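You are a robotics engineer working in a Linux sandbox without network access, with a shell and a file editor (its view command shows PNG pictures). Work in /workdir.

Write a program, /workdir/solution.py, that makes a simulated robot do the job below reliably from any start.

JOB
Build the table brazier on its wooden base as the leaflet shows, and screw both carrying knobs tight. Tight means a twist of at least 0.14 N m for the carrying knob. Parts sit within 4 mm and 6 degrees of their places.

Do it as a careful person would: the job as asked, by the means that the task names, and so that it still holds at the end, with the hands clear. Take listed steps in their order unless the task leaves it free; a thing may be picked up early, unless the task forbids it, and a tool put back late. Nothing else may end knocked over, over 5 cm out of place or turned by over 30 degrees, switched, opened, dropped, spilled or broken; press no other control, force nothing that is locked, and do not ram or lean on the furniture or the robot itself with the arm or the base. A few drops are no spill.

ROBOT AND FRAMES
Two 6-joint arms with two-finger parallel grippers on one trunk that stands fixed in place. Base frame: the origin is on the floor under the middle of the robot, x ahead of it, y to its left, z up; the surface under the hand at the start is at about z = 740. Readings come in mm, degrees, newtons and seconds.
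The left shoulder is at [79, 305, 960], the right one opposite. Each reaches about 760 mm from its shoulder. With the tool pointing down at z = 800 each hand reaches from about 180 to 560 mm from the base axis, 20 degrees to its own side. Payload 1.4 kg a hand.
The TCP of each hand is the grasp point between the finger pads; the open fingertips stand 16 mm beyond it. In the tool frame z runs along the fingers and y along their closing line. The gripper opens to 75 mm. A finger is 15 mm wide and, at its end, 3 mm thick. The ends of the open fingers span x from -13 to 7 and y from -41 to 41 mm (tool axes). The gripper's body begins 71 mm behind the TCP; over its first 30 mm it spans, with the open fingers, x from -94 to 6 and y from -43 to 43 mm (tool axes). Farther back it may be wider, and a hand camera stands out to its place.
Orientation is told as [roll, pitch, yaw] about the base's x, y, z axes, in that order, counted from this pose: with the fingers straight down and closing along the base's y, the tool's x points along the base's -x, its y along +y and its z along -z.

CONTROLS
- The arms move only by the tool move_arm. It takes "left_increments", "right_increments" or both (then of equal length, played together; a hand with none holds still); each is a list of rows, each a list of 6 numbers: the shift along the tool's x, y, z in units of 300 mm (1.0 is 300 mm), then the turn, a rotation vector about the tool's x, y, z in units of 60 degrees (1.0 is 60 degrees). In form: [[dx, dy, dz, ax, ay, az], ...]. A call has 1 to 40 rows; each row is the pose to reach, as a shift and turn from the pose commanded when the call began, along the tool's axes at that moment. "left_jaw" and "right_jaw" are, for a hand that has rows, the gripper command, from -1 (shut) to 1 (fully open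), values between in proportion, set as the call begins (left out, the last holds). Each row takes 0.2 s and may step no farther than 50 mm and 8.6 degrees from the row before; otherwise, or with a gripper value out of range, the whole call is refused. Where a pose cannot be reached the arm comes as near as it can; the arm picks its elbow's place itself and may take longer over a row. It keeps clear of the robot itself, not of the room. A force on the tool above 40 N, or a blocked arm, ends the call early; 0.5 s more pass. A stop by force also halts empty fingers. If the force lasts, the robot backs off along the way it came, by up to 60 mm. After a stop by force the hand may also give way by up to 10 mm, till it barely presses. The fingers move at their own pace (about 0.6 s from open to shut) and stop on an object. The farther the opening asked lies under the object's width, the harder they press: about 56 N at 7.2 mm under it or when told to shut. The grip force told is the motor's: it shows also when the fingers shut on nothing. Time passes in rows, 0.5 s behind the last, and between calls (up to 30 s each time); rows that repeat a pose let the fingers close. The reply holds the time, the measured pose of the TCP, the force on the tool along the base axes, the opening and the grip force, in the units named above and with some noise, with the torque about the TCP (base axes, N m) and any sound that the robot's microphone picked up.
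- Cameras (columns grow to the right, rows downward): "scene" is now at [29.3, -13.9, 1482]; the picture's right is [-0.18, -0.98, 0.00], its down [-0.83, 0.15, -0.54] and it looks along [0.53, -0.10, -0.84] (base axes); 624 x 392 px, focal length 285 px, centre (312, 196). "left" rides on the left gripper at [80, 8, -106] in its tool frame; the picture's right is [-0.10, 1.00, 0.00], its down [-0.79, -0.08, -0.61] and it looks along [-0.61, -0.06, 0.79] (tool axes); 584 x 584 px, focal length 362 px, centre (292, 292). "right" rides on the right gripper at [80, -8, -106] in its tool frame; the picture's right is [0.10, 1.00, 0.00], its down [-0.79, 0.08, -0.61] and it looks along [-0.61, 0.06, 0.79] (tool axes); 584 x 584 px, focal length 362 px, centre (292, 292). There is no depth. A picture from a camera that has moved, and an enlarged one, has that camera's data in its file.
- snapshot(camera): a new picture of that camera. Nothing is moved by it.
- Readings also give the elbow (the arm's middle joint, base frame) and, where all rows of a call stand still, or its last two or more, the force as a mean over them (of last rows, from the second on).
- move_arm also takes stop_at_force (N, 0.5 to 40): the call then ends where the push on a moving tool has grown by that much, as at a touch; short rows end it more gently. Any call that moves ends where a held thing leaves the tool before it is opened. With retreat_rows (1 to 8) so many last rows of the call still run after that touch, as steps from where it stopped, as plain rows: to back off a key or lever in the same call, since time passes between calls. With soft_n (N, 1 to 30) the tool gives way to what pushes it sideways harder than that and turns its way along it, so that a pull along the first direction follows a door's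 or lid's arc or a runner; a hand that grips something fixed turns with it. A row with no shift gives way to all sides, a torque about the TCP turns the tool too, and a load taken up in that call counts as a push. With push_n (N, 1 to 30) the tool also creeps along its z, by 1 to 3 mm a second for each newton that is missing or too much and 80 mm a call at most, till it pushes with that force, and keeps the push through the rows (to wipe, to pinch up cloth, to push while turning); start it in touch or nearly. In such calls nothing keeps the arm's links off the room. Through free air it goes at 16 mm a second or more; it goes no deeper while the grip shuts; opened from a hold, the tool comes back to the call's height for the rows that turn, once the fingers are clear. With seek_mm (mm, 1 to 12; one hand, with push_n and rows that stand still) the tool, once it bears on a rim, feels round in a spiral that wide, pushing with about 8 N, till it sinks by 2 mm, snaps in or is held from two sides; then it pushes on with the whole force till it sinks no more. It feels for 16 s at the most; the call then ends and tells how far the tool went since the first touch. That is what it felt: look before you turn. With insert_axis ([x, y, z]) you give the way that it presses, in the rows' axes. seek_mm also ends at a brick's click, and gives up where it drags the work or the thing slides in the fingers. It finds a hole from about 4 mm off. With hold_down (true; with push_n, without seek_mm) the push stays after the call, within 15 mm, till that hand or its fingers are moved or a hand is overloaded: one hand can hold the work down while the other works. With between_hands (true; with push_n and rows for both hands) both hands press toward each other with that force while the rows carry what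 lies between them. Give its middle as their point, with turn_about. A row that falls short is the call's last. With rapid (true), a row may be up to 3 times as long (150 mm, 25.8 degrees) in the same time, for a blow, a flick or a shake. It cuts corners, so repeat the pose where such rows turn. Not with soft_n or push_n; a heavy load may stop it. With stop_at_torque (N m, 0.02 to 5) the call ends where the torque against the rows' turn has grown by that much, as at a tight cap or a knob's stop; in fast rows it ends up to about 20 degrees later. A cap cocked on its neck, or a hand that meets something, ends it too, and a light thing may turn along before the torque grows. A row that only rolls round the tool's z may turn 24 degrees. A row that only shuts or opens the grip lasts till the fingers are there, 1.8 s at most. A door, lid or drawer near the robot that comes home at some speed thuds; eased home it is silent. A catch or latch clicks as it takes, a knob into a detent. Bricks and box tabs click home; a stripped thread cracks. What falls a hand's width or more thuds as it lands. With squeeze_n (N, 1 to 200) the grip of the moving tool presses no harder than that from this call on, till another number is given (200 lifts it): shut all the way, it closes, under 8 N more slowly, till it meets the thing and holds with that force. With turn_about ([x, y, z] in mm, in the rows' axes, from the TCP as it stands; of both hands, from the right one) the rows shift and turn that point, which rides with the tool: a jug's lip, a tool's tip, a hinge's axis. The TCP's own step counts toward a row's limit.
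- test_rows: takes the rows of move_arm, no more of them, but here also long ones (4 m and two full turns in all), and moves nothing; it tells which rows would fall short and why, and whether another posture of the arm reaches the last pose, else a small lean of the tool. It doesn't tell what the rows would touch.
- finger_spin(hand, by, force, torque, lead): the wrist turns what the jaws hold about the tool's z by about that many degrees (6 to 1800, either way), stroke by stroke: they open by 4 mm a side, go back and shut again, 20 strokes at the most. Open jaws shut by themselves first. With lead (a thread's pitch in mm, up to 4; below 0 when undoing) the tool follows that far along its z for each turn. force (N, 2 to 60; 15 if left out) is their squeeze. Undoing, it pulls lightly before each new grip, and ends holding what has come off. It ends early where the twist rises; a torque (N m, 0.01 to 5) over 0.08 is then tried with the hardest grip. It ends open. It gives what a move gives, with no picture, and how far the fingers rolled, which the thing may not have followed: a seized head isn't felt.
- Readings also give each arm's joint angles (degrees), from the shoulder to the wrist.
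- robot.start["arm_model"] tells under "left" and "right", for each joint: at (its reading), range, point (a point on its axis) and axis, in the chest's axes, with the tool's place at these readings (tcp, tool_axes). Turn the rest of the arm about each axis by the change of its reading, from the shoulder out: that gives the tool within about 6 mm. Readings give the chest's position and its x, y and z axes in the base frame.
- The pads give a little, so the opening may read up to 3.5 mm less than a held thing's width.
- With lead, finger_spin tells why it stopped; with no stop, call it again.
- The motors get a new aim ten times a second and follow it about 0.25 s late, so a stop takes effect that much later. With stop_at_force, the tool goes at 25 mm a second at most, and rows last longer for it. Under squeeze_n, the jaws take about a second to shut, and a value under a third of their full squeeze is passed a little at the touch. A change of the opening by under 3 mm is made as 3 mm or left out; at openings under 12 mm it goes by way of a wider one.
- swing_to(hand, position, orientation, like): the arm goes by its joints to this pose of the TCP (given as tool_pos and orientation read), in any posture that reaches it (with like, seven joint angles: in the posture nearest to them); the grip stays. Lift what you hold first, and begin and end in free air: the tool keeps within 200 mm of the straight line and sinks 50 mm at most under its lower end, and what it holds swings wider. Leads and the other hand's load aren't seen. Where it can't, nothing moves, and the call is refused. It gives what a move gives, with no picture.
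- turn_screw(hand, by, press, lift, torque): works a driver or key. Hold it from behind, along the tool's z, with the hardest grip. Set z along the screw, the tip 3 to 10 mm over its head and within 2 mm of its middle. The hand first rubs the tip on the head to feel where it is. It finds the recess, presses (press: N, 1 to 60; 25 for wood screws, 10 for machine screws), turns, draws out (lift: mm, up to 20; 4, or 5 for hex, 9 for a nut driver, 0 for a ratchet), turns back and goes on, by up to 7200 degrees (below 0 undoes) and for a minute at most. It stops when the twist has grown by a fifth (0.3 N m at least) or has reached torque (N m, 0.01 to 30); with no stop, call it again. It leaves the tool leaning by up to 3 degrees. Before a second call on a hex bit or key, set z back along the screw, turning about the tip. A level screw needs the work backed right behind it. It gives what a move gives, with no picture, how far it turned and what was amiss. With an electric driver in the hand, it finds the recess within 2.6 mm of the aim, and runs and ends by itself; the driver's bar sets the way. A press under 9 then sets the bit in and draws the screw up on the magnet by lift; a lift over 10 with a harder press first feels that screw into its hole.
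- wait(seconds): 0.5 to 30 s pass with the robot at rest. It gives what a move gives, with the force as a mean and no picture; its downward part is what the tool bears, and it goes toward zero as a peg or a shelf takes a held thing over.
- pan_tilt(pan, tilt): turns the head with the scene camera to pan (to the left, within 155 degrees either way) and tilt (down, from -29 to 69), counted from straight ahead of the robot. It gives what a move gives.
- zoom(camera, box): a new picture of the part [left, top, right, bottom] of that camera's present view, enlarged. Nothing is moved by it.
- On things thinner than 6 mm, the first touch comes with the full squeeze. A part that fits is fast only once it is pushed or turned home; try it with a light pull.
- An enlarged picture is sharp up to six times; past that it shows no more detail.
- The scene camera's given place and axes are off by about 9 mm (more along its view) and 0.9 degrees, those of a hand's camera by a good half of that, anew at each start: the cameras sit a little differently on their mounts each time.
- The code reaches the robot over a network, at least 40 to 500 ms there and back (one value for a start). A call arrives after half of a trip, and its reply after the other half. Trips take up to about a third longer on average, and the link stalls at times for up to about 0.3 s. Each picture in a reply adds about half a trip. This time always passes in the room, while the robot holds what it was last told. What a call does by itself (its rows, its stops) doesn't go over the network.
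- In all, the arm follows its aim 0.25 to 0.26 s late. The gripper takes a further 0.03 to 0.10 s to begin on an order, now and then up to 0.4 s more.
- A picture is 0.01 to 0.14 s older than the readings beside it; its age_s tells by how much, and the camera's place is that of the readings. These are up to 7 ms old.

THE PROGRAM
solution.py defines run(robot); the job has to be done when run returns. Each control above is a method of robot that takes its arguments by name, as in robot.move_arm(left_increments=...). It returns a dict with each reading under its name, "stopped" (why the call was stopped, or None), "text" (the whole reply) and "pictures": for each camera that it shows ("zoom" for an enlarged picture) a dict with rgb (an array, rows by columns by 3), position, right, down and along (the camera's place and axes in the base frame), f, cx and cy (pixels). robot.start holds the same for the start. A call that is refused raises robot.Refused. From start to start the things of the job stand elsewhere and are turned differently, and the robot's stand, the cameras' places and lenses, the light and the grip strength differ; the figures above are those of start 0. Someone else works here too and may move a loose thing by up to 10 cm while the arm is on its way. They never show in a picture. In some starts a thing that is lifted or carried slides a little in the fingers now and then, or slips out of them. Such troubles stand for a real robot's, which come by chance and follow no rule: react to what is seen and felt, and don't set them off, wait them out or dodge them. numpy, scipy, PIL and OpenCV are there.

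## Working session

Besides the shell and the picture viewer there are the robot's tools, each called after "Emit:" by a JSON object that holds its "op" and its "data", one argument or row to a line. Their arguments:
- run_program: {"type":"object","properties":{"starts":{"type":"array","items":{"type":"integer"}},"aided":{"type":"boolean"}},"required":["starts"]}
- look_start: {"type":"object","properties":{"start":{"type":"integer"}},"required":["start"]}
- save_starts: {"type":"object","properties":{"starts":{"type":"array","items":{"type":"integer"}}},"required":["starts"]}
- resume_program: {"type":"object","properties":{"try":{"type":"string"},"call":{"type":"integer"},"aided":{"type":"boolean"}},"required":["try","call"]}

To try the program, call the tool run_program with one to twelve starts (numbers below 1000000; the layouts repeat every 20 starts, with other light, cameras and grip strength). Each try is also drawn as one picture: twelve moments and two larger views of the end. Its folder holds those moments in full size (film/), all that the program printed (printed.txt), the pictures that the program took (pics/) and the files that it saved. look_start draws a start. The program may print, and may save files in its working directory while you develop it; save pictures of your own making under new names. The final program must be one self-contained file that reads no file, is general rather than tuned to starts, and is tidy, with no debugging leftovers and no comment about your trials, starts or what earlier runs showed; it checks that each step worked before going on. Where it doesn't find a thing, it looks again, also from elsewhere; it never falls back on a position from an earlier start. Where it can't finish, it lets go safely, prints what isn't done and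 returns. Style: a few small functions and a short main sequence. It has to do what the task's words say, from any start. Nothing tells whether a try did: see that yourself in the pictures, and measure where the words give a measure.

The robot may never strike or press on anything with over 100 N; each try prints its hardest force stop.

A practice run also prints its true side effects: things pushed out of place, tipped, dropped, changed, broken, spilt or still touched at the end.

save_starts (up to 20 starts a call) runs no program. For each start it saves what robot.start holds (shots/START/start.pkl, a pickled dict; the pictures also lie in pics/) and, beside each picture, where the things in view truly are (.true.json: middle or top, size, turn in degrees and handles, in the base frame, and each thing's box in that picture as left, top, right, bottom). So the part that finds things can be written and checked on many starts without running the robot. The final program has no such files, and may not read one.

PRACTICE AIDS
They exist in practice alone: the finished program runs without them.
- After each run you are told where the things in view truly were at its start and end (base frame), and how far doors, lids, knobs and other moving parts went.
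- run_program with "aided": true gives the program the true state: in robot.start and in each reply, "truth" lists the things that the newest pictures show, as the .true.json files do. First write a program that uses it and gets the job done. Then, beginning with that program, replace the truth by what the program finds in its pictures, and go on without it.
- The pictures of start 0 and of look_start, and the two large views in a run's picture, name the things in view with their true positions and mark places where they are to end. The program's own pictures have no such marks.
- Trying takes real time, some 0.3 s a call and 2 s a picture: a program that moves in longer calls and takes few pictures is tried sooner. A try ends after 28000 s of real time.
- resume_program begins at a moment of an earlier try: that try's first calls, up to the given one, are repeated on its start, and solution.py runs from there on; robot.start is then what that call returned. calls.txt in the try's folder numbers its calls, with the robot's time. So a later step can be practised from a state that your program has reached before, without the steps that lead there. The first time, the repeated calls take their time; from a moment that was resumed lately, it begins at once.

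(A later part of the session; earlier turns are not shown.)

```bash
cd /workdir; cat src/c_fitting.py src/d_world.py
```

```text
# ---------------------------------------------------------------- fitting a shape to a picture

EDGE = 3.2


def edge_strength(across, along, tint):
    if any(tint):
        return np.maximum(0, -across @ np.float32(tint) - 0.7 * np.abs(along @ np.float32(tint)))
    return np.sqrt(np.maximum(0, (across * across - along * along) @ np.ones(3, np.float32)))


def pixel(image, uv):
    h, w = image.shape[-2:]
    return np.clip(uv[..., 1] + 0.5, 0, h - 1).astype(int), np.clip(uv[..., 0] + 0.5, 0, w - 1).astype(int)


class View:
    """A picture as brightness, warmth and greenness, with a mask of what the robot hides."""

    def __init__(self, picture, arm=None):
        self.arm, self.f = arm, picture["f"]
        self.centre = np.array([picture["cx"], picture["cy"]]) - 0.5
        u, _, vt = np.linalg.svd(np.array([picture[k] for k in ("right", "down", "along")]).T)
        self.told = pose(picture["position"], u @ vt)
        r, g, b = cv2.GaussianBlur(np.float32(picture["rgb"]), (0, 0), 0.7).transpose(2, 0, 1)
        light = (r + g + b) / 3 + 6
        self.tone = np.dstack([light, (r - b) / light, (g - (r + b) / 2) / light])
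        gradient = np.stack([cv2.Sobel(self.tone, cv2.CV_32F, 1 - k, k) for k in (0, 1)])
        gradient[..., 1:] *= light[..., None]
        grain = np.maximum(1.5 * np.median(np.abs(gradient[:, ::3, ::3]), axis=(0, 1, 2)), 2)
        self.gradient = gradient / np.float32(grain)
        self.mask = np.pad(np.zeros(np.array(light.shape) - 8, np.uint8), 4, constant_values=1)
        self.maps = {}

    def project(self, points):
        return points[..., :2] / np.maximum(points[..., 2:], 1) * self.f + self.centre

    def covered(self, solids, M, border=5):
        """The mask with these solids, at pose M before the camera, added to it."""
        mask = self.mask.copy()
        for corners in solids:
            points = move(M, corners)
            hull = cv2.convexHull(self.project(points).clip(-2e4, 2e4).astype(np.int32))
            cv2.fillConvexPoly(mask, hull, 1)
            cv2.polylines(mask, [hull], True, 1, 2 * border + 1)
        return mask

    def edge_distances(self, tint):
        """For 16 directions, each pixel's distance from the nearest edge that faces that way."""
        if tint not in self.maps:
            maps = []
            for angle in np.arange(8) * np.pi / 8:
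                c, s = np.float32([np.cos(angle), np.sin(angle)])
                kernel = np.zeros((7, 7), np.float32)
                for k in range(-3, 4):
                    kernel[3 + round(k * c), 3 - round(k * s)] += 1 / 7
                across, along = (cv2.filter2D(self.gradient[0] * p + self.gradient[1] * q, -1, kernel)
                                 for p, q in ((c, s), (-s, c)))
                step = np.array([round(s * 1.2), round(c * 1.2)])
                for sign in (1, -1) if any(tint) else (1,):
                    r = edge_strength(sign * across, along, tint)
                    edge = (r > EDGE) & (r >= np.roll(r, step, (0, 1))) & (r >= np.roll(r, -step, (0, 1)))
                    maps.append(np.uint8(cv2.distanceTransform(np.uint8(~edge), cv2.DIST_L2, 3).clip(0, 250)))
            self.maps[tint] = np.array(maps[::2] + maps[1::2] if any(tint) else maps + maps)
        return self.maps[tint]


class Outline:
    """The edge samples of a shape at pose M that the camera sees past a screen of other solids."""

    def __init__(self, view, shape, M, mask, screen):
        e, eye = shape.edges, inv(M)[:3, 3]
        facing1, facing2 = (((eye - e["at"]) * e[face]).sum(1) > 0 for face in ("face1", "face2"))
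        rim, crease = facing1 != facing2, facing1 & ((e["face1"] * e["face2"]).sum(1) < 0.8)
        X = move(M, e["at"])
        k = np.flatnonzero((rim | crease) & (X[:, 2] > 15) & (mask[pixel(mask, view.project(X))] == 0))
        k = k[~shape.hides(eye, e["at"][k])]
        if screen:
            k = k[~screen.hides(eye, e["at"][k])]
        e, X, rim = e[k], X[k], rim[k]
        self.view, self.at, self.uv, self.tint = view, e["at"], view.project(X), e["tint"] * rim[:, None]
        along = view.project(X + e["along"] @ M[:3, :3].T) - self.uv
        length = norm(along, axis=1) + 1e-9
        normal = along[:, ::-1] * (1, -1) / length[:, None]
        outward = view.project(X + 0.1 * (e["face1"] + e["face2"]) @ M[:3, :3].T) - self.uv
        self.normal = normal * np.where((outward * normal).sum(1) < 0, -1, 1)[:, None]
        scale = view.f / X[:, 2]
        self.weight = (e["weight"] * np.minimum(1, 1.3 * length / scale) * np.minimum(1, scale)
                       * np.where(rim, 1, 0.5) * (1 + self.tint.any(1)))
        g = np.c_[self.normal, -(self.normal * X[:, :2]).sum(1) / X[:, 2]] * scale[:, None]
        self.slope = np.c_[g @ M[:3, :3], np.radians(np.cross(X - M[:3, 3], g)) @ M[:3, :3]]

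    def scan(self, reach):
        """Offsets and strengths of the picture's edges across each sample."""
        offsets = np.arange(-reach, reach + 0.25, 0.5)
        normal = np.float32(self.normal)
        tangent = normal[:, ::-1] * np.float32([1, -1])
        lines = [np.float32((self.uv + tangent * k)[:, None] + normal[:, None] * offsets[:, None]) for k in range(-3, 4)]
        gx, gy = (sum(cv2.remap(g, p, None, cv2.INTER_CUBIC) for p in lines) / 7 for g in self.view.gradient)
        across, along = (gx * d[:, :1, None] + gy * d[:, 1:, None] for d in (normal, tangent))
        r = np.zeros(across.shape[:2])
        for tint in np.unique(self.tint, axis=0):
            k = (self.tint == tint).all(1)
            r[k] = edge_strength(across[k], along[k], tint)
        peak = r == maximum_filter1d(r, 3, axis=1)
        peak[:, [0, -1]] = False
        before, after = np.roll(r, 1, 1), np.roll(r, -1, 1)
        fraction = np.clip(0.5 * (after - before) / np.maximum(2 * r - before - after, 1e-9), -0.5, 0.5)
        strength = peak * r ** 4 / (r ** 4 + EDGE ** 4) * np.sqrt(r / (maximum_filter1d(r, 11, axis=1) + 1e-9))
        return offsets + 0.5 * fraction, strength


def guesses(view, shape, M, cov, mask, screen):
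    """The best few of many random poses round M, by the outline's distance from edges."""
    line = Outline(view, shape, M, 0 * mask, screen)
    J = line.slope[mask[pixel(mask, line.uv)] == 0]
    blur = np.median(np.sqrt(((J @ cov) * J).sum(1))) if len(J) > 2 else 0
    if blur < 1.2:
        return [M]
    rng = np.random.default_rng(0)
    near = line.weight * (np.abs(line.uv - np.array(mask.shape[::-1]) / 2) < 380).all(1)
    k = rng.choice(len(near), 300, p=near / near.sum())
    tints, kind = np.unique(line.tint[k], axis=0, return_inverse=True)
    maps = np.concatenate([view.edge_distances(tuple(t)) for t in tints])
    maps[:, mask > 0] = 255
    layer = kind.ravel() * 16 + np.rint(np.arctan2(*line.normal[k].T[::-1]) * 8 / np.pi).astype(int) % 16
    root = np.linalg.cholesky(cov)
    metric, Z = root.T @ J.T @ J @ root / len(J), np.zeros((1, 6))
    for i, width in enumerate(np.geomspace(max(blur / 2.5, 1.5), 1.2, 7)):
        step = 0.8 * np.linalg.cholesky(np.linalg.inv(np.eye(6) + metric / (1.5 * width) ** 2)) if i else 1.3 * np.eye(6)
        Z = np.r_[Z, Z[rng.integers(len(Z), size=1500)] + rng.normal(size=(1500, 6)) @ step.T]
        x = Z @ root.T
        points = line.at[k] @ Rotation.from_rotvec(-x[:, 3:], degrees=True).as_matrix() + x[:, None, :3]
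        distance = maps[(layer, *pixel(mask, view.project(move(M, points))))]
        reward = np.exp(-0.5 * (np.arange(256) / width) ** 2)
        reward[255] = reward[distance].sum() / max(1, (distance < 255).sum())
        score = 80 * reward[distance].sum(1) / max(30, (distance < 255).sum(1).mean()) - 0.5 * (Z * Z).sum(1)
        ranked, Z = Z[np.argsort(-score)[:400]], np.zeros((0, 6))
        for z in ranked:
            if len(Z) < 30 and ((((Z - z) @ metric) * (Z - z)).sum(1) > width ** 2).all():
                Z = np.r_[Z, [z]]
    return [M @ twist(root @ z) for z in Z[:3]]


def refine(view, shape, M, expected, cov, mask, screen):
    """Draws the outline onto the nearest edges; gives score, pose, covariance and share matched."""
    known = np.linalg.inv(cov)
    for widths in ((2, 2, 1.5, 1.5, 1.2), (1.2, 1, 1), (0.8, 0.8, 0.8)):
        line = Outline(view, shape, M, mask, screen)
        if line.weight.sum() < 8:
            return -np.inf, expected, cov, 0.0
        offset, strength = line.scan(3 * widths[0] + 1)
        J, prior, x = line.slope, between(M, expected), np.zeros(6)
        for width in widths:
            pull = strength * np.exp(-0.5 * ((offset - (J @ x)[:, None]) / width) ** 2)
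            total = pull.sum(1) + 1e-9
            matched = line.weight * total / (total + 0.3)
            weighted = J.T * matched / (6 * width ** 2)
            information = weighted @ J + known
            x = np.linalg.solve(information, weighted @ ((pull * offset).sum(1) / total) + known @ prior)
        M = M @ twist(x)
    share = matched.sum() / line.weight.sum()
    return 100 * share - 0.5 * (x - prior) @ known @ (x - prior), M, np.linalg.inv(information), share


def fit(view, shape, M, cov, mask, screen=None):
    """Pose before the camera, its covariance and the share of the outline found, for a shape expected at M."""
    results = [refine(view, shape, G, M, cov, mask, screen) for G in guesses(view, shape, M, cov, mask, screen)]
    return max(results, key=lambda result: result[0])[1:]


# ---------------------------------------------------------------- what is known of the things

FOUND = 0.36


class Body:
    """A thing on the table (no holder), in or on another thing, or in a hand."""

    def __init__(self, name, shape, size, bottom=0.0):
        self.name, self.shape, self.holder, self.rel, self.slot = name, shape, None, np.eye(4), None
        self.half, self.middle = np.array(size) / 2, np.array([0, 0, bottom + size[2] / 2])
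        grid = [np.linspace(-h, h, int(h / 12) + 2) for h in self.half[:2]]
        self.points = box(*grid, (-self.half[2], self.half[2])) + self.middle

    def gap(self, T, points):
        """Distance of the points from this body's box, if it stood at T."""
        return (np.abs(move(inv(T), points) - self.middle) - self.half).max(-1)


class World:
    """The things, and a Kalman filter over their places, the joints' offsets and the head camera's error."""

    def __init__(self, robot):
        self.robot, self.bodies = robot, []
        self.x = np.zeros(18)
        self.cov = spread(*[1.5, 1.5, 1.5, 2, 1.5, 2.5] * 2, 6, 6, 9, 0.6, 0.6, 0.6)
        self.arms = {side: Arm(self, side) for side in (1, -1)}
        self.overview = self.base = self.table = None

    def add(self, body):
        body.slot = np.arange(3) + len(self.x)
        self.x, self.cov = np.r_[self.x, 0, 0, 0], np.pad(self.cov, (0, 3))
        self.bodies.append(body)
        return body

    def put(self, body, T, doubt=5.0):
        """Notes that the body stands on the table near T."""
        body.holder, self.x[body.slot] = None, (T[0, 3], T[1, 3], yaw_of(T))
        self.cov[body.slot] = self.cov[:, body.slot] = 0
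        self.cov[body.slot, body.slot] = np.square([doubt, doubt, doubt / 2])
        body.rel = np.eye(4)

    def pose(self, body, x=None):
        if body.holder is None:
            return on_table(*(self.x if x is None else x)[body.slot]) @ body.rel
        return (body.holder.pose if isinstance(body.holder, Arm) else self.pose(body.holder)) @ body.rel

    def contents(self, holder):
        return [body for body in self.bodies if body.holder is holder]

    def model(self, body, without=None):
        return sum((part.shape.placed(part.rel) for part in self.contents(body) if part is not without), body.shape)

    def gap(self, points, without=()):
        """Distance of the points from everything that is not in a hand."""
        others = [body for body in self.bodies if body not in without and not isinstance(body.holder, Arm)]
        return np.min([body.gap(self.pose(body), points) for body in others], 0)

    def camera(self, view, x=None):
        x, arm = self.x if x is None else x, view.arm
        if not arm:
            return view.told @ twist(x[12:18])
        return forward(arm.side, joints(arm.side, view.told @ arm.told_mount) + x[arm.slot]) @ inv(arm.mount)

    def head_view(self, reply):
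        view = View(*reply["pictures"].values())
        for arm in self.arms.values():
            view.mask = view.covered(arm.solids(), inv(self.camera(view)))
        return view

    def look_over(self):
        self.overview = self.head_view(self.robot.snapshot(camera="scene"))
        return self.overview

    def zoom(self, T, radius):
        """An enlarged picture from the head of what lies round T."""
        centre = (inv(self.camera(self.overview)) @ T)[:3, 3]
        size = np.array(self.overview.mask.shape[::-1])
        half = size / 2 * np.clip(self.overview.f * radius / centre[2] / (0.36 * size[0]), 1 / 6, 1)
        middle = np.clip(self.overview.project(centre), half, size - half)
        return self.head_view(self.robot.zoom(camera="scene", box=[round(v) for v in np.r_[middle - half, middle + half]]))

    def measure(self, view, body, doubt=1.0, without=None):
        """Fits a body on the table to the picture; gives its pose as seen from there."""
        used = np.r_[view.arm.slot if view.arm else 12 + np.arange(6), body.slot]

        def expected(dx):
            x = self.x.copy()
            x[used] += dx
            return inv(self.camera(view, x)) @ self.pose(body, x)

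        before = self.cov.copy()
        before[body.slot, body.slot] += np.square([doubt, doubt, doubt / 3])
        M, H = expected(np.zeros(9)), slope(expected, 9)
        cov = H @ before[np.ix_(used, used)] @ H.T + spread(0.3, 0.3, 0.5, 0.1, 0.1, 0.1)
        if view.arm:
            tool = view.arm.mount
            play = slope(lambda d: tool @ twist(d) @ inv(tool) @ M, 6)
            cov += play @ spread(1.2, 1.2, 1.2, 0.4, 0.4, 0.4) @ play.T * (4 if view.arm.load else 1)
        mask = view.covered(without.shape.solids, M @ without.rel) if without else view.mask
        fitted, left, share = fit(view, self.model(body, without), M, cov, mask)
        if share < FOUND:
            raise Trouble(f"the {body.name} is not where it was expected")
        gain = before[:, used] @ H.T @ np.linalg.inv(cov)
        self.x, self.cov = self.x + gain @ between(M, fitted), before - gain @ (cov - left) @ gain.T
        return self.camera(view) @ fitted

    def locate(self, view, part, doubt=1.0):
        """The pose of a part on the table, in a rack or on the base, as seen from this view."""
        if part.holder is None:
            return self.measure(view, part, doubt)
        T = self.measure(view, part.holder, doubt)
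        screen = self.model(part.holder, without=part).placed(inv(part.rel))
        camera = self.camera(view)
        M, _, share = fit(view, part.shape, inv(camera) @ T @ part.rel, spread(*part.play), view.mask, screen)
        if share < FOUND:
            raise Trouble(f"a {part.name} is not on the {part.holder.name}")
        part.rel = inv(T) @ camera @ M
        return camera @ M


# ---------------------------------------------------------------- an arm

class Arm:
    """Moves the hand to true poses: joint offsets come from the filter, sag from the readings."""

    def __init__(self, world, side):
        self.world, self.side, self.name = world, side, "left" if side > 0 else "right"
        self.slot = np.arange(6) + (0 if side > 0 else 6)
        self.note(world.robot.start)
        self.command, self.bias, self.opening = self.told, np.zeros(6), 75.0
        self.mount = self.told_mount = inv(View(world.robot.start["pictures"][self.name]).told) @ self.told
        self.home = shift(250, 480 * side, 950) @ turn("z", 20 * side) @ DOWN

    @property
    def pose(self):
        return forward(self.side, joints(self.side, self.told) + self.world.x[self.slot])

    @property
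    def load(self):
        return next(iter(self.world.contents(self)), None)

    def note(self, reply):
        axes = Rotation.from_euler("xyz", reply[self.name + "_orientation"], degrees=True).as_matrix()
        self.told, self.width = pose(reply[self.name + "_tool_pos"], axes) @ DOWN, reply[self.name + "_width"]
        if reply.get("stopped") or f"{self.name} hand out of reach" in reply["text"]:
            self.command, self.bias = self.told, np.zeros(6)

    def angles(self, T):
        return joints(self.side, T) - self.world.x[self.slot]

    def freedom(self, T):
        """Degrees that the tightest joint has left at this pose."""
        q, true = self.angles(T), joints(self.side, T)
        return min((q - JOINT_LOW).min(), (JOINT_HIGH - q).min(), true[2] - JOINT_LOW[2] + 2)

    def drawn_in(self, T):
        """The pose, drawn toward the shoulder as far as is needed to reach it."""
        inward = (hub(self.side) - T[:3, 3]) * (1, 1, 0)
        options = (pose(inward / norm(inward) * d) @ T for d in range(0, 200, 4))
        return next((option for option in options if self.freedom(option) >= 0), T)

    def solids(self):
        places, ball = joint_places(self.side, joints(self.side, self.pose)), block(50, 50, -50, 50)
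        hand = finger_solids(self.width) + [block(50, 75, -170, -60) - (44, 0, 0), np.r_[HAND_CAMERA, [(0, 0, -130)]]]
        return [np.r_[a + ball, b + ball] for a, b in zip(places, places[1:])] + [move(self.pose, s) for s in hand]

    def rows(self, poses):
        aims = [forward(self.side, self.angles(T)) @ twist(self.bias) for T in poses]
        rows = [(between(self.command, aim) / (300, 300, 300, 60, 60, 60)).tolist() for aim in aims]
        self.command = aims[-1]
        return {self.name + "_increments": rows}

    def aim(self):
        """The true pose that the present command stands for."""
        return forward(self.side, joints(self.side, self.command @ inv(twist(self.bias))) + self.world.x[self.slot])

    def follow(self, poses, **options):
        for k in range(0, len(poses), 40):
            reply = self.world.robot.move_arm(**self.rows(poses[k:k + 40]), **options)
            self.note(reply)
            if reply["stopped"]:
                raise Trouble(f"the {self.name} arm stopped: {reply['stopped']}")

    def line(self, T, step=15.0):
        self.follow(steps(self.aim(), T, step) + [T])

    def settle(self, T, tolerance=1.0, points=((0, 0, 0),), step=15.0):
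        """Goes to T and corrects until these points of the tool are there."""
        self.line(T, step)
        for _ in range(8):
            error = (move(self.pose, points) - move(T, points)) * (1, 1, 0.5)
            if norm(error, axis=1).max() < tolerance:
                break
            self.bias = np.clip(self.bias + 0.7 * between(self.pose, T), *np.outer((-1, 1), (20, 20, 20, 5, 5, 5)))
            self.follow([T])

    def jaws(self, opening):
        self.opening = opening
        self.follow([self.aim()] * 4, **{self.name + "_jaw": opening / 37.5 - 1})

    def travel(self, T):
        """Rises as far as things on the way demand, crosses over and comes down to T."""
        start, T = self.aim(), self.drawn_in(T)
        q0, q1 = joints(self.side, start), joints(self.side, T)
        n = int(max(np.abs(q1 - q0).sum() / 7, norm(T[:3, 3] - start[:3, 3]) / 22)) + 1
        way = [forward(self.side, q0 + (q1 - q0) * k / n) for k in range(n + 1)]
        points = hand_points(self.width)
        if self.load:
            points = np.r_[points, move(self.load.rel, self.load.points)]
        height = min(start[2, 3], T[2, 3])
        while True:
            raised = [shift(z=max(0, height - W[2, 3])) @ W for W in way]
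            swept = np.vstack([move(W, points) for W in raised])
            if min(self.world.gap(swept).min(), swept[:, 2].min() - TABLE) > 16:
                break
            height += 8
        corners = [start] + [self.drawn_in(W) for W in raised] + [T]
        self.follow([W for A, B in zip(corners, corners[1:]) for W in steps(A, B, 30, 7.5)] + [T])

    def go_home(self):
        if norm(between(self.aim(), self.home)) > 40:
            self.travel(self.home)

    def look(self):
        view = View(*self.world.robot.snapshot(camera=self.name)["pictures"].values(), self)
        self.told = view.told @ self.told_mount
        view.mask = view.covered(finger_solids(self.width) + [GRIPPER_BODY], self.mount)
        return view

    def find_camera(self):
        """Measures where the hand's camera sits from the outline of the fingers."""
        cov = spread(5, 5, 6, 0.35, 0.35, 0.35)
        for opening in (75, 45, 20, 60):
            self.jaws(opening)
            view = View(*self.world.robot.snapshot(camera=self.name)["pictures"].values(), self)
            mask = view.covered([GRIPPER_BODY], self.mount, 10)
            M, left, share = fit(view, shape_of((DARK, finger_solids(self.width)), spacing=2), self.mount, cov, mask)
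            if share > FOUND:
                self.mount, cov = M, left + spread(0.3, 0.3, 0.3, 0.01, 0.01, 0.01)
```

```bash
cd /workdir; cat src/e_search.py src/f_steps.py
```

```text
# ---------------------------------------------------------------- searching the table

CELL = 3.0
MAP_X, MAP_Y = np.arange(100, 820, CELL), np.arange(-750, 750, CELL)


def from_above(world, height):
    """The head's picture laid flat on a level over the table: log brightness, warmth and greenness
    against the table's own colour."""
    view = world.overview
    points = box(MAP_X, MAP_Y, [TABLE + height]).reshape(len(MAP_X), len(MAP_Y), 3)
    uv = np.float32(view.project(move(inv(world.camera(view)), points)))
    tone = cv2.remap(view.tone, uv, None, cv2.INTER_LINEAR, borderMode=cv2.BORDER_REPLICATE)
    tone[..., 0] = np.log(tone[..., 0])
    return np.moveaxis(tone - np.median(tone[60:180, 100:400], axis=(0, 1)), 2, 0)


def ramp(values, zero, one):
    return np.clip((values - zero) / (one - zero), 0, 1)


def spots(score, inside, around, yaws):
    """Poses, best first, where the score is high in the rectangles `inside` and low in the rest of `around`."""
    reach = int(norm(around) / CELL) + 1
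    grid = box(*[np.arange(-reach, reach + 1) * CELL] * 2, [0]).reshape(2 * reach + 1, -1, 3)
    matches = []
    for yaw in yaws:
        x, y = np.abs(move(turn("z", -yaw), grid)).transpose(2, 0, 1)[:2]
        high = np.any([(x0 <= x) & (x <= x1) & (y <= y1) for x0, x1, y1 in inside], 0)
        low = (x <= around[0]) & (y <= around[1]) & ~high
        matches.append(cv2.filter2D(np.float32(score), -1, np.float32(high / high.sum() - low / low.sum())))
    best, which = np.max(matches, 0), np.argmax(matches, 0)
    found = []
    while best.max() > 0.2 and len(found) < 8:
        i, j = np.unravel_index(best.argmax(), best.shape)
        found.append(on_table(MAP_X[i], MAP_Y[j], yaws[which[i, j]]))
        cv2.circle(best, (int(j), int(i)), int(1.3 * min(around) / CELL), 0, -1)
    return found


def candidates(world, body):
    """Poses at which the colours suggest this kind of thing."""
    light, warm, green = from_above(world, {"carrying knob": 28, "plate rack": 45}.get(body.name, 22))
    across = range(-180, 0, 4)
    if body.name == "base":
        return spots(ramp(warm, 0.1, 0.6), [(120, 175, 96)], (195, 116), across)
    if body.name == "bar rack":
        return spots(ramp(warm, 0.05, 0.4), [(0, 80, 112)], (110, 135), across)
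    if body.name == "plate rack":
        plates = spots(ramp(green, 0.08, 0.25), [(0, 120, 35)], (150, 70), across)
        return [T @ turn("z", flip) @ shift(y=-46) for T in plates for flip in (0, 180)]
    if body.name == "firebrick":
        return spots(ramp(warm, 0.05, 0.3) * ramp(green, -0.04, 0), [(0, 48, 27)], (60, 39), range(-180, 0, 6))
    return spots(ramp(warm, 0.05, 0.25) * ramp(light, 0.3, -0.1), [(0, 15, 15)], (30, 30), [0])


def find(world, body, known):
    """Searches the head's picture for a thing, clear of the known ones, and checks it in an enlargement."""
    for T in candidates(world, body):
        centre = move(T, [(0, 0, 10)])
        if any(other.gap(world.pose(other), centre)[0] < 8 for other in known):
            continue
        world.put(body, T, doubt=18 if body.name == "plate rack" else 7)
        try:
            return world.measure(world.zoom(T, body.half.max() + 30), body)
        except Trouble:
            continue
    raise Trouble(f"no {body.name} is to be seen")


def table_edges(world):
    """Front, right and left edge of the table: the first long lines beyond the things on it."""
    tone = from_above(world, 0)
    points = np.vstack([move(world.pose(body), body.points) for body in world.bodies])
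    (i0, i1), (j0, j1) = (np.searchsorted(axis, (v.min(), v.max())) for axis, v in zip((MAP_X, MAP_Y), points.T))
    along_x, along_y = (norm(np.roll(tone, 2, axis) - np.roll(tone, -2, axis), axis=0) for axis in (1, 2))
    front = np.flatnonzero(np.median(along_x[:i0, j0:j1], axis=1) > 0.12)
    sides = np.flatnonzero(np.median(along_y[i0:i1], axis=0) > 0.1)
    return (MAP_X[max(front, default=i0)], MAP_Y[max(sides[sides < j0], default=j0)],
            MAP_Y[min(sides[sides > j1], default=j1)])


# ---------------------------------------------------------------- the parts and their places

HALF_TURNS = [np.eye(4), turn("z", 180)]


class Part(Body):
    """grip: height of the TCP in the part; rise: how far it must rise to leave its place on the base."""

    def __init__(self, name, shape, size, grip, rise, side, turns=HALF_TURNS, bottom=0.0):
        super().__init__(name, shape, size, bottom)
        self.grip, self.rise, self.side, self.turns = grip, rise, side, turns
        self.play, self.place = (3, 1.5, 1, 1.5, 0.7, 0.7), None

    def grasp(self, tilt):
        """The tool's pose in the part's frame."""
        return shift(z=self.grip) @ DOWN @ turn("y", tilt)


def make_things(world):
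    brick = shape_of((YELLOW, [block(48.5, 27, 0, 22)]))
    bar = shape_of((PLAIN, [lathe((5, -120), (5, 120), n=16)[:, [2, 0, 1]]]))
    knob = shape_of((BROWN, [lathe((11, 0), (8.4, 19.4)), lathe((14, 19.4), (16, 21), (16, 33), (12, 37))]), spacing=1.5)
    rolls = [T @ turn("x", roll) for T in HALF_TURNS for roll in range(-40, 41, 5)]
    world.base = world.add(Body("base", base_shape(), (350, 192, 30)))
    plate_rack = world.add(Body("plate rack", plate_rack_shape(), (140, 184, 30)))
    bar_rack = world.add(Body("bar rack", bar_rack_shape(), (160, 224, 27)))
    bricks = [Part("firebrick", brick, (97, 54, 22), 24, 22, side) for side in (1, 1, -1, -1)]
    plates = ([Part("end plate", end_plate_shape(), (172, 3, 84), 76, 22, 1) for _ in range(2)]
              + [Part("side plate", side_plate_shape(), (240, 3, 62), 56, 75, 1) for _ in range(2)])
    bars = [Part("grill bar", bar, (240, 10, 10), 3, 12, -1, rolls, bottom=-5) for _ in range(6)]
    knobs = [Part("carrying knob", knob, (32, 32, 37), 36, 16, side, [turn("z", a) for a in range(0, 360, 15)])
             for side in (1, -1)]
    for k, plate in enumerate(plates):
        plate.holder, plate.rel = plate_rack, shift(0, 46 * k - 69, 10)
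    for k, part in enumerate(bars):
        part.holder, part.rel = bar_rack, shift(0, 40 * k - 100, 27)
    places = ([shift(u, v, 24) for u in (-50.5, 50.5) for v in (35, -35)]
              + [shift(u, 0, 24) @ turn("z", 90) for u in (106, -106)] + [shift(0, v, 33) for v in (74, -74)]
              + [shift(0, 57.5 - 23 * k, 106) for k in range(6)] + [shift(u, 0, 22) for u in (-150, 150)])
    for part, place in zip(bricks + plates + bars + knobs, places):
        world.add(part).place = place


def parts_of(world, *names):
    return [body for body in world.bodies if isinstance(body, Part) and (not names or body.name in names)]


def survey(world):
    """Clears the head's view, finds everything and shares the loose parts between the hands."""
    world.look_over()
    known = []
    for body in world.contents(None):
        find(world, body, known)
        known += [body] + world.contents(body)
    for name in ("firebrick", "carrying knob"):
        parts = parts_of(world, name)
        slots = sorted((part.slot for part in parts), key=lambda slot: -world.x[slot[1]])
        for part, slot in zip(parts, slots):
            part.slot = slot
    world.table = table_edges(world)


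def calibrate(world, arm):
    """Looks at the base from a few sides, which tells the filter the joints' offsets."""
    target = move(world.pose(world.base), (-60 * arm.side, 0, 25))
    for yaw, tilt in ((25, 15), (70, 0), (-10, 25), (45, 0)):
        axes = turn("z", -yaw * arm.side) @ DOWN @ turn("y", -tilt)
        arm.travel(pose(target) @ axes @ shift(60, 0, -140))
        world.measure(arm.look(), world.base)
    arm.go_home()


# ---------------------------------------------------------------- taking and setting down

def ease(world, arm, part, T, tilt, rise, opening):
    """How well the hand can hold the part at T and `rise` above it: joint freedom and room round it."""
    tool = T @ part.grasp(tilt)
    score = min(arm.freedom(tool), arm.freedom(shift(z=rise) @ tool), 8)
    if score > 0:
        points = move(tool, hand_points(opening))
        score = min(score, world.gap(points, without=[part, part.holder, world.base]).min() - 2)
    return score - 0.1 * np.degrees(np.arccos(min(1, T[2, 2])))


def best_turn(world, arm, part, T, tilt, rise, opening, turns):
    return max(((ease(world, arm, part, T @ S, tilt, rise, opening), S) for S in turns), key=lambda pair: pair[0])


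def opening_for(part):
    return min(75, 2 * part.half[1] + (12 if part.name == "grill bar" else 22))


def plan_grip(world, arm, part, goal=None, rise=25):
    """The tilt of the hand and the turns of the part that suit both its pose and the goal, if any do."""
    plans = []
    for tilt in (0, -8, -16, -24, 8, 16) if part.name != "carrying knob" else (0,):
        score, here = best_turn(world, arm, part, world.pose(part), tilt, 24, opening_for(part), part.turns)
        there = None
        if goal is not None and score > -4:
            turns = [S for S in part.turns if S[2, 2] > 0.99]
            later, there = best_turn(world, arm, part, goal, tilt, rise, 2 * part.half[1] + 8, turns)
            score = min(score, later) + 0.2 * max(score, later)
        plans.append((score - 0.1 * abs(tilt), tilt, here, there))
    score, *plan = max(plans, key=lambda plan: plan[0])
    return plan if score > -4 else None


def pick(world, arm, part, tilt, here):
    """Looks twice on the way down, grips the part and lifts it."""
    grasp = here @ part.grasp(tilt)
    for other in world.arms.values():
        if other is not arm:
            other.go_home()
    arm.jaws(75)
    arm.travel(shift(z=65) @ world.pose(part) @ grasp)
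    T = world.locate(arm.look(), part, doubt=6)
    arm.line(arm.drawn_in(shift(z=part.middle[2] + part.half[2] - part.grip + 28) @ T @ grasp))
    T = world.locate(arm.look(), part)
    arm.jaws(opening_for(part))
    arm.settle(arm.drawn_in(shift(z=24) @ T @ grasp), 2)
    arm.settle(T @ grasp, 1.3, step=8)
    arm.jaws(0)
    if not -4.5 < arm.width - 2 * part.half[1] < 2.5 or arm.width < 0.8:
        raise Trouble(f"the {part.name} was not gripped")
    off = between(arm.pose, T @ grasp) * (1, 0, 1, 0, 1, 0)
    part.holder, part.rel = arm, twist(off) @ inv(part.grasp(tilt))
    arm.settle(arm.drawn_in(shift(z=30) @ arm.pose), 3, step=6)


def check_grip(arm, view):
    """Measures how the part lies between the fingers and masks it in the view."""
    part = arm.load
    if not -4.5 < arm.width - 2 * part.half[1] < 2.5:
        raise Trouble(f"the {part.name} has left the fingers")
    shape = part.shape.untinted().placed(part.rel)
    M, _, share = fit(view, shape, arm.mount, spread(2, 0.4, 2, 0.3, 1.5, 0.3), view.mask)
    if share > FOUND:
        part.rel = inv(arm.mount) @ M @ part.rel
    view.mask = view.covered(part.shape.solids, arm.mount @ part.rel)
    return view


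def let_go(world, arm, holder):
    """Hands the part's weight over, opens the fingers a little and draws them up."""
    part = arm.load
    arm.bias = np.zeros(6)
    arm.line(arm.pose)
    T = arm.pose @ part.rel
    arm.jaws(2 * part.half[1] + 8)
    if holder:
        part.holder, part.rel = holder, inv(world.pose(holder)) @ T
    else:
        world.put(part, T, doubt=3)
    arm.line(arm.drawn_in(shift(z=32) @ arm.aim()), 8)


def set_down(world, arm, spot):
    part = arm.load
    arm.travel(shift(z=25) @ spot @ inv(part.rel))
    check_grip(arm, arm.look())
    arm.settle(shift(z=8) @ spot @ inv(part.rel), 2)
    arm.line(shift(z=-4) @ spot @ inv(part.rel), 4)
    let_go(world, arm, None)
    world.measure(arm.look(), part)


# ---------------------------------------------------------------- bringing things into reach

def free_spots(world, part, near, reserved):
    """Places on the table with room round them, those near a point first."""
    front, right, left = world.table
    grid = box(np.arange(front + 25, 560, 10), np.arange(right + 90, left - 90, 10), [TABLE])
    options = []
    for yaw in (0, 90):
        points = grid[:, None] + move(turn("z", yaw), part.points)
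        room = np.min([world.gap(points, without=[part])] + [body.gap(T, points) for body, T in reserved], 0).min(1)
        cost = norm(grid[:, :2] - near, axis=1) - 6 * np.minimum(room, 40)
        fits = (room > 14) & (points[..., 0].min(1) > front + 8)
        options += [(c, on_table(x, y, yaw)) for c, (x, y, _) in zip(cost[fits], grid[fits])]
    return [T for _, T in sorted(options, key=lambda option: option[0])]


def in_the_way(world, part, reserved):
    points = move(world.pose(part), part.points)
    return any(body.gap(T, points).min() < 12 for body, T in reserved)


def move_aside(world, part, reserved):
    """Moves a loose part out of the reserved room and into reach of the hand that is to fit it."""
    own, other = world.arms[part.side], world.arms[-part.side]
    for _ in range(3):
        reached = plan_grip(world, own, part)
        if reached and not in_the_way(world, part, reserved):
            return
        arm = own if reached else other
        wanted = free_spots(world, part, (330, 380 * part.side), reserved) if reached else free_spots(world, part, (300, 0), [])
        spot, plan = next(((T, plan) for T in wanted[:300:3] if (plan := plan_grip(world, arm, part, T))), (None, None))
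        if not plan:
            break
        pick(world, arm, part, *plan[:2])
        set_down(world, arm, spot @ plan[2])
    raise Trouble(f"there is no room for a {part.name}")


def sweep(world, body, goal):
    """The room that a thing and its contents pass through when it slides to the goal."""
    way = [world.pose(body)] + steps(world.pose(body), goal, 20)
    return [(body, T) for T in way] + [(part, T @ part.rel) for T in way for part in world.contents(body)]


def way_is_clear(world, body, goal):
    """Whether the slide keeps on the table and away from the base and the racks."""
    skip = [b for b in world.bodies if body in (b, b.holder) or isinstance(b, Part) and b.holder is None]
    gaps = [world.gap(move(T, b.points), skip).min() for b, T in sweep(world, body, goal)]
    now = min(world.gap(move(world.pose(b), b.points), skip).min() for b in [body] + world.contents(body))
    return min(gaps) > min(12, now - 1) and move(goal, body.points)[:, 0].min() > world.table[0] - 10


def handle(world, arm, body, goal):
    """Where on the base or a rack the hand can grip it for this slide, and how wide the grip is."""
    points, width = {"base": ([(-106 * arm.side, -33, 48)], 12), "bar rack": ([(-67, -108, 30), (67, -108, 30)], 16),
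                     "plate rack": ([(-48, -77, 32), (48, -77, 32)], 24)}[body.name]
    options = []
    for point, tilt in product(points, (10, 20, 28, 34, 40)):
        grasp = pose(point) @ turn("z", 90) @ DOWN @ turn("y", -tilt)
        tools = [T @ grasp for T in (world.pose(body), goal, shift(z=25) @ world.pose(body))]
        room = world.gap(move(tools[0], hand_points(width + 24)), [body]).min()
        options.append((min(*map(arm.freedom, tools), room, 8) - 0.05 * tilt, grasp))
    score, grasp = max(options, key=lambda option: option[0])
    return (grasp, width) if score > -2.5 else None


def slide(world, body, goal, arms):
    """Grips the base or a rack with those hands that reach it and slides it to the goal."""
    grips = {arm: grip for arm in arms if (grip := handle(world, arm, body, goal))}
    if not grips:
        raise Trouble(f"the {body.name} is out of reach")
    for arm in world.arms.values():
        if arm not in grips:
            arm.go_home()
    for arm, (grasp, width) in grips.items():
        arm.jaws(width + 30)
        arm.travel(shift(z=50) @ world.pose(body) @ grasp)
        T = world.measure(arm.look(), body, doubt=6)
        arm.settle(arm.drawn_in(shift(z=25) @ T @ grasp), 2)
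        arm.settle(T @ grasp, 1.5, step=8)
        arm.jaws(0)
        if abs(arm.width - width + 1) > 4:
            raise Trouble(f"the {body.name} was not gripped")
    aim = now = world.pose(body)
    grasps = {arm: inv(now) @ arm.pose for arm in grips}
    for _ in range(4):
        way = steps(aim, aim @ twist(between(now, goal)), 9, 2)[:40]
        aim = way[-1]
        reply = world.robot.move_arm(**{k: v for arm in grips for k, v in arm.rows([T @ grasps[arm] for T in way]).items()})
        for arm in grips:
            arm.note(reply)
        seen = np.mean([between(goal, arm.pose @ inv(grasps[arm])) for arm in grips], 0)
        now = goal @ twist(seen * (1, 1, 0, 0, 0, 1))
        if reply["stopped"] or norm(seen[:2]) < 5:
            break
    world.put(body, now, doubt=6)
    for arm in grips:
        arm.bias = np.zeros(6)
        arm.line(arm.pose)
    for arm, (grasp, width) in grips.items():
        arm.jaws(width + 24)
        arm.line(arm.drawn_in(shift(z=50) @ arm.aim()))
        world.measure(arm.look(), body)


def bring_base(world):
    """Slides the base to where both hands can work on all of it."""
    base = world.base
    options = [(abs(x - 385) + abs(y - 30) + 3 * abs(yaw + 90), on_table(x, y, yaw))
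               for x, y, yaw in product(range(385, 440, 10), range(-20, 90, 10), (-96, -90, -84))]
    goal = next((T for _, T in sorted(options, key=lambda option: option[0]) if way_is_clear(world, base, T)), None)
    if goal is None:
        raise Trouble("there is no room to bring the base into reach")
    reserved = sweep(world, base, goal)
    for part in sorted(world.contents(None)[3:], key=lambda part: (part.name != "firebrick", -abs(world.pose(part)[1, 3]))):
        move_aside(world, part, reserved)
    for _ in range(3):
        slide(world, base, goal, world.arms.values())
        if norm(between(world.pose(base), goal) * (1, 1, 0, 0, 0, 3)) < 14:
            return
    raise Trouble("the base did not slide into reach")


def bring_rack(world, arm, part):
    """Slides the part's rack nearer, by no more than its last part needs."""
    rack, start = part.holder, world.pose(part.holder)
    last = world.contents(rack)[-1]
    options = [(norm((dx, dy, 2 * yaw)), shift(-dx, dy) @ start @ turn("z", yaw))
               for dx, dy, yaw in product(range(10, 200, 10), range(-60, 61, 20), (-10, 0, 10))]
    for _, goal in sorted(options, key=lambda option: option[0]):
        T = shift(x=10) @ goal @ last.rel
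        if best_turn(world, arm, last, T, 0, 24, 0, last.turns)[0] > -3 and way_is_clear(world, rack, goal):
            reserved = sweep(world, rack, goal)
            for loose in world.contents(None)[3:]:
                if in_the_way(world, loose, reserved):
                    move_aside(world, loose, reserved)
            return slide(world, rack, goal, [arm])
    raise Trouble(f"there is no room to bring the {rack.name} into reach")


# ---------------------------------------------------------------- fitting the parts

def lower(arm, seat, top):
    """Lowers the part from `top` above its seat, stirring it where it catches; gives the height left."""
    part = arm.load
    for height in np.linspace(top, -3, int(top / 8) + 2)[1:]:
        arm.line(seat @ shift(z=height) @ inv(part.rel), 3)
        for radius in (1.5, 3, 4.5, 0):
            left = between(seat, arm.pose @ part.rel)[2]
            if left < max(height, -2) + 4:
                break
            if not radius:
                return left
            circle = [turn("z", a) @ shift(radius) @ turn("z", -a + radius / 3 * np.sin(np.radians(2 * a)))
                      for a in range(0, 720, 45)] + [np.eye(4)]
            arm.follow([seat @ S @ shift(z=height) @ inv(part.rel) for S in circle])
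    return left


def insert(world, arm, place):
    """Lines the held part up over its place by sight and lowers it in."""
    part = arm.load
    arm.travel(world.pose(world.base) @ place @ shift(z=part.rise + 18) @ inv(part.rel))
    for _ in range(4):
        for height in (part.rise + 10, part.rise + 4):
            view = check_grip(arm, arm.look())
            seat = world.measure(view, world.base) @ place
            corners = move(part.rel, block(*part.half[:2], 0, 0))
            arm.settle(seat @ shift(z=height) @ inv(part.rel), 1.1, corners)
        if lower(arm, seat, height) < 2:
            return
        arm.settle(seat @ shift(z=part.rise + 12) @ inv(part.rel), 3, step=6)
    raise Trouble(f"a {part.name} does not go into its place")


def mount(world, part):
    arm = world.arms[part.side]
    goal = world.pose(world.base) @ part.place
    if part.holder and not plan_grip(world, arm, part):
        bring_rack(world, arm, part)
    plan = plan_grip(world, arm, part, goal, part.rise + 10)
    if not plan:
        raise Trouble(f"a {part.name} is out of reach")
    pick(world, arm, part, *plan[:2])
    insert(world, arm, part.place @ plan[2])
    let_go(world, arm, world.base)
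    part.rel = part.place @ plan[2]
    arm.jaws(75)
    world.locate(arm.look(), part)


def prepare(robot):
    world = World(robot)
    robot.pan_tilt(pan=0, tilt=56)
    for arm in world.arms.values():
        arm.line(arm.home, 30)
        arm.find_camera()
    make_things(world)
    survey(world)
    for arm in world.arms.values():
        calibrate(world, arm)
    return world


def run(robot):
    world = prepare(robot)
    bring_base(world)
    for part in parts_of(world)[:14]:
        mount(world, part)
    for arm in world.arms.values():
        arm.go_home()
```

```bash
cd /workdir; cat src/hooks.py resume.py dev/off.py; cat tmp/r1.py; ls runs; ls dev tmp | head -80
```

```text
# ================= development hooks (not part of the final program)
import pickle, time, traceback, functools
from PIL import Image
np.set_printoptions(precision=1, suppress=True, linewidth=200)
_LOG = open("log.txt", "w"); _S = dict(calls=0, t=0, pic=0, world=None, fit=0, truth={})
def log(*a): print(f"[{_S['calls']} {_S['t']:.0f}]", *a, file=_LOG, flush=True)
class _Robot:
    def __init__(s, r): s._r = r; s.start = r.start; s.Refused = r.Refused
    def __getattr__(s, k):
        f = getattr(s._r, k)
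        def call(**kw):
            r = f(**kw); _S["calls"] += 1; _S["t"] = r.get("time_s", _S["t"]); _S["reply"] = r
            if r.get("stopped"): log("STOP", r["stopped"])
            for l in r["text"].split("\n"):
                if any(w in l for w in ("sound", "heard", "thud", "click", "crack", "short", "slip")): log("TEXT", l[:200])
            if r.get("truth"): _S["truth"] = r["truth"]
            return r
        return call
_vinit = View.__init__
def _vi(self, picture, arm=None): _vinit(self, picture, arm); self.rgb = picture["rgb"]; self.n = _S["calls"]
View.__init__ = _vi
_fit = fit
def fit(view, shape, M, cov, mask, screen=None):
    t = time.process_time(); r = _fit(view, shape, M, cov, mask, screen); _S["fit"] += 1
    line = Outline(view, shape, r[0], mask, screen)
    im = np.uint8(255 * np.clip(view.rgb / 255 * 1.3, 0, 1) ** .8); im[mask > 0] = im[mask > 0] * (.7, .7, 1)
    for p in Outline(view, shape, M, mask, screen).uv[::3]: im[pixel(mask, p)] = (255, 0, 0)
    for p in line.uv: im[pixel(mask, p)] = (0, 255, 0)
    cv2.putText(im, f"{_S['fit']} {r[2]:.2f}", (4, 16), 0, .6, (255, 255, 0), 1)
    if SAVE: Image.fromarray(im).save(f"f{_S['fit']:03d}.jpg", quality=88)
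    log(f"   fit {_S['fit']} n={len(shape.solids)} share {r[2]:.2f} w {line.weight.sum():.0f} d", between(M, r[0]), "sd", np.sqrt(np.diag(r[1])), f"{time.process_time() - t:.1f}s")
    return r
SAVE = True
def _name(a): return a.name if hasattr(a, "name") else (np.r_[a[:3, 3], yaw_of(a)].round() if getattr(a, "shape", 0) == (4, 4) else round(a, 1) if isinstance(a, (int, float)) else "")
def _wrap(f, after=None):
    @functools.wraps(f)
    def g(*a, **k):
        log(f.__name__, *[_name(x) for x in a])
        try: r = f(*a, **k)
        except Trouble as e: log("  TROUBLE in", f.__name__, e); raise
        if after: log("  ->", f.__name__, *after(r, *a))
        return r
    return g
import sys, types, zlib, base64, io, copyreg
class _P(pickle.Pickler):
    def persistent_id(s, o):
        if isinstance(o, type) and o.__name__ in ("World", "Arm", "Body", "Part", "Shape", "View"): return o.__name__
        if isinstance(o, _Robot): return "robot"
        if isinstance(o, View): return "none"
class _U(pickle.Unpickler):
    def persistent_load(s, k): return _S["robot"] if k == "robot" else None if k == "none" else globals()[k]
def _save(tag):
    b = io.BytesIO(); _P(b, 1).dump(_S["world"])
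    open(f"state_{_S['calls']}.pkl", "wb").write(zlib.compress(b.getvalue())); log("CHECKPOINT", tag, _S["calls"])
def _load(robot, blob, calls):
    _S["robot"] = robot; _S["calls"] = calls
    w = _S["world"] = _U(io.BytesIO(zlib.decompress(base64.b64decode(blob)))).load()
    return w
_settle = Arm.settle
def _st(self, T, tolerance=1.0, points=((0, 0, 0),), step=15.0):
    n = _S["calls"]; _settle(self, T, tolerance, points, step)
    log(f"   settle {_S['calls'] - n} err", between(T, self.pose), "bias", self.bias, "q", self.angles(T).round())
Arm.settle = _st
_winit = World.__init__
def _wi(self, robot): _winit(self, robot); _S["world"] = self
World.__init__ = _wi
find = _wrap(find, lambda r, *a: [_name(r)])
survey = _wrap(survey, lambda r, w: [np.array(w.table)])
calibrate = _wrap(calibrate, lambda r, w, a: [w.x[a.slot], np.sqrt(np.diag(w.cov))[a.slot], between(a.told_mount, a.mount)])
pick = _wrap(pick, lambda r, w, a, *_: [a.width, between(DOWN, a.load.rel)])
set_down = _wrap(set_down); slide = _wrap(slide, lambda r, w, b, *a: [_name(w.pose(b))]); bring_rack = _wrap(bring_rack)
lower = _wrap(lower, lambda r, a, seat, *_: [round(r, 1), between(seat, a.pose @ a.load.rel)])
insert = _wrap(insert)
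_mount = _wrap(mount, lambda r, w, p: [min((between(p.place @ S, p.rel) for S in p.turns), key=norm)])
def mount(w, p): _save(p.name); return _mount(w, p)
_run = run
def run(robot):
    robot = _Robot(robot)
    try: RESUME(_load(robot, BLOB, CALLS)) if "RESUME" in globals() else _run(robot)
    except Exception: traceback.print_exc(limit=-3); log(traceback.format_exc())
    log("cpu", time.process_time())
# usage: resume.py RUNNO CALL file_with_RESUME
import sys,glob,base64,subprocess
d=glob.glob(f'/workdir/runs/{int(sys.argv[1]):03d}_*')[0]
subprocess.run(['/workdir/src/build.sh','hooks.py'])
blob=base64.b64encode(open(f'{d}/state_{sys.argv[2]}.pkl','rb').read()).decode()
open('/workdir/solution.py','a').write(f'\nCALLS={sys.argv[2]}\n'+open(sys.argv[3]).read()+f'\nBLOB="{blob}"\n')
print(d.split('/')[-1],len(blob))
# offline access to the dev build: g = namespace, load(run, call) -> world, pic(run, call)
import runpy, os, glob, json, base64, subprocess, numpy as np
from PIL import Image
os.chdir('/workdir/tmp')
src=''.join(open(f).read() for f in sorted(glob.glob('/workdir/src/[a-g]_*.py'))+['/workdir/src/hooks.py'])
open('/workdir/tmp/offsol.py','w').write(src)
import sys; sys.path.insert(0,'/workdir/tmp')
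import offsol as g
from offsol import *
def rundir(run,start=None): return glob.glob(f'/workdir/runs/{run:03d}_start{"*" if start is None else start}')[0]
def load(run,call,start=None): return g._load(None,base64.b64encode(open(f'{rundir(run,start)}/state_{call}.pkl','rb').read()),call)
def pic(run,call,start=None):
    d=rundir(run,start); calls=[int(l.split()[0]) for l in open(d+'/calls.txt') if l.split()[-1] in('snapshot','zoom')]
    fs=sorted((f for f in glob.glob(d+'/pics/*.png') if not os.path.basename(f).startswith('000')),key=lambda f:int(os.path.basename(f).split('_')[0]))
    f=fs[calls.index(call)-len(calls)]
    d=json.load(open(f[:-4]+'.json')); d['rgb']=np.array(Image.open(f).convert('RGB')); d['name']=f.split('_')[-1][:-4]
    return d
def view_of(w,run,call,start=None,width=75):
    p=pic(run,call,start); arm={'left':w.arms[1],'right':w.arms[-1]}.get(p['name'])
    v=View(p,arm)
    if arm:
        arm.told=v.told@arm.told_mount; arm.width=width
        v.mask=v.covered(finger_solids(width)+[GRIPPER_BODY],arm.mount)
    return v
def RESUME(w):
    robot = w.robot
    for p in parts_of(w)[:7]: p.rel = min((p.place @ S for S in p.turns), key=lambda T: norm(between(T, p.rel)))
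    arm, other = w.arms[1], w.arms[-1]; knob = parts_of(w, "carrying knob")[0]
    plan = plan_grip(w, arm, knob); pick(w, arm, knob, *plan[:2])
    def tool(seat, h, yaw, dx=0, dy=0):
        K = pose(seat[:3, 3]) @ shift(dx, dy, h) @ turn("z", yaw)
        return K @ inv(knob.rel)
    seat = w.pose(w.base) @ knob.place
    arm.travel(tool(seat, 35, 90))
    for h in (24, 20):
        view = check_grip(arm, arm.look()); seat = w.measure(view, w.base) @ knob.place
        arm.settle(tool(seat, h, 90), 0.7, move(knob.rel, [(0, 0, 0)]))
    def at(): return move(inv(pose(seat[:3, 3])), (arm.pose @ knob.rel)[None, :3, 3])[0]
    def show(tag):
        r = _S["reply"]
        log(tag, "knob", at(), "lag", between(arm.command, arm.told), "F", r["left_wrist_force"], "T", r["left_wrist_torque"], "w", r["left_width"])
    w.look_over()
    for dx, dy in ((-0.5, 1.7), (-0.5, 3), (-2, 2), (1, 2), (-0.5, 0.5)):
        arm.settle(tool(seat, 13.5, 90, dx, dy), 0.5, move(knob.rel, [(0, 0, 0)]))
        for h in (6, 2, -2): arm.line(tool(seat, h, 90, dx, dy), 3); show(f"down {dx} {dy} {h}")
        if at()[2] < 9: break
        arm.line(tool(seat, 16, 90, dx, dy), 5)
    else: return
    w.zoom(seat, 40)
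    for y in (70, 52): arm.line(tool(seat, -2, y, dx, dy)); show(f"yaw {y}")
    h = 1
    def stroke(ask):
        arm.follow([tool(seat, h, y, dx, dy) for y in (52, 74, 96)], left_jaw=38 / 37.5 - 1)
        arm.follow([tool(seat, h, y, dx, dy) for y in (96, 96, 74, 52)], left_jaw=ask / 37.5 - 1)
        r = _S["reply"]; log("ask", ask, "w", arm.width, r["left_grip_force"], "lag", between(arm.command, arm.told)[5].round(2), "T", r["left_wrist_torque"][2], "at", at())
        return r["left_wrist_torque"][2]
    arm.line(tool(seat, at()[2], 52, dx, dy)); n = 0
    for k in range(75):
        n = n + 1 if stroke((31, 30.5, 30, 29.5)[k // 4] if k < 16 else 30) > 0.19 else 0
        if n == 3 or arm.width < 27: break
    for ask in (31, 30.5, 29): stroke(ask)
    arm.follow([tool(seat, h, y, dx, dy) for y in (52, 74, 96)], left_jaw=38 / 37.5 - 1); arm.jaws(0)
    for y in np.arange(96, 52, -1.5):
        arm.follow([tool(seat, h, y, dx, dy)]); r = _S["reply"]
        log("slow", y, "yaw", r["left_orientation"][2], "lag", between(arm.command, arm.told)[5].round(2), "T", r["left_wrist_torque"][2], r["text"].split("\n")[-1][:80])
002_start0
003_start0
004_start8
005_start8
006_start8
007_start10
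007_start15
007_start16
007_start4
008_start13
009_start21
009_start24
010_start33
011_start33
012_start33
013_start33
014_start33
015_start33
016_start33
017_start33
dev:
bundle.py
cal.pkl
e1.py
e2.py
e3.py
e4.py
e5.py
exp.py
fing.pkl
fit.py
kin.py
models.py
off.py
t1.py
t10.py
t11.py
t12.py
t13.py
t14.py
t15.py
t2.py
t3.py
t4.py
t5.py
t6.py
t7.py
t8.py
t9.py
vis.py

tmp:
a.png
b.png
common.py
log.txt
m.png
m0.png
m1.png
offsol.py
r1.py
state_0.pkl
t1.py
t2.py
```

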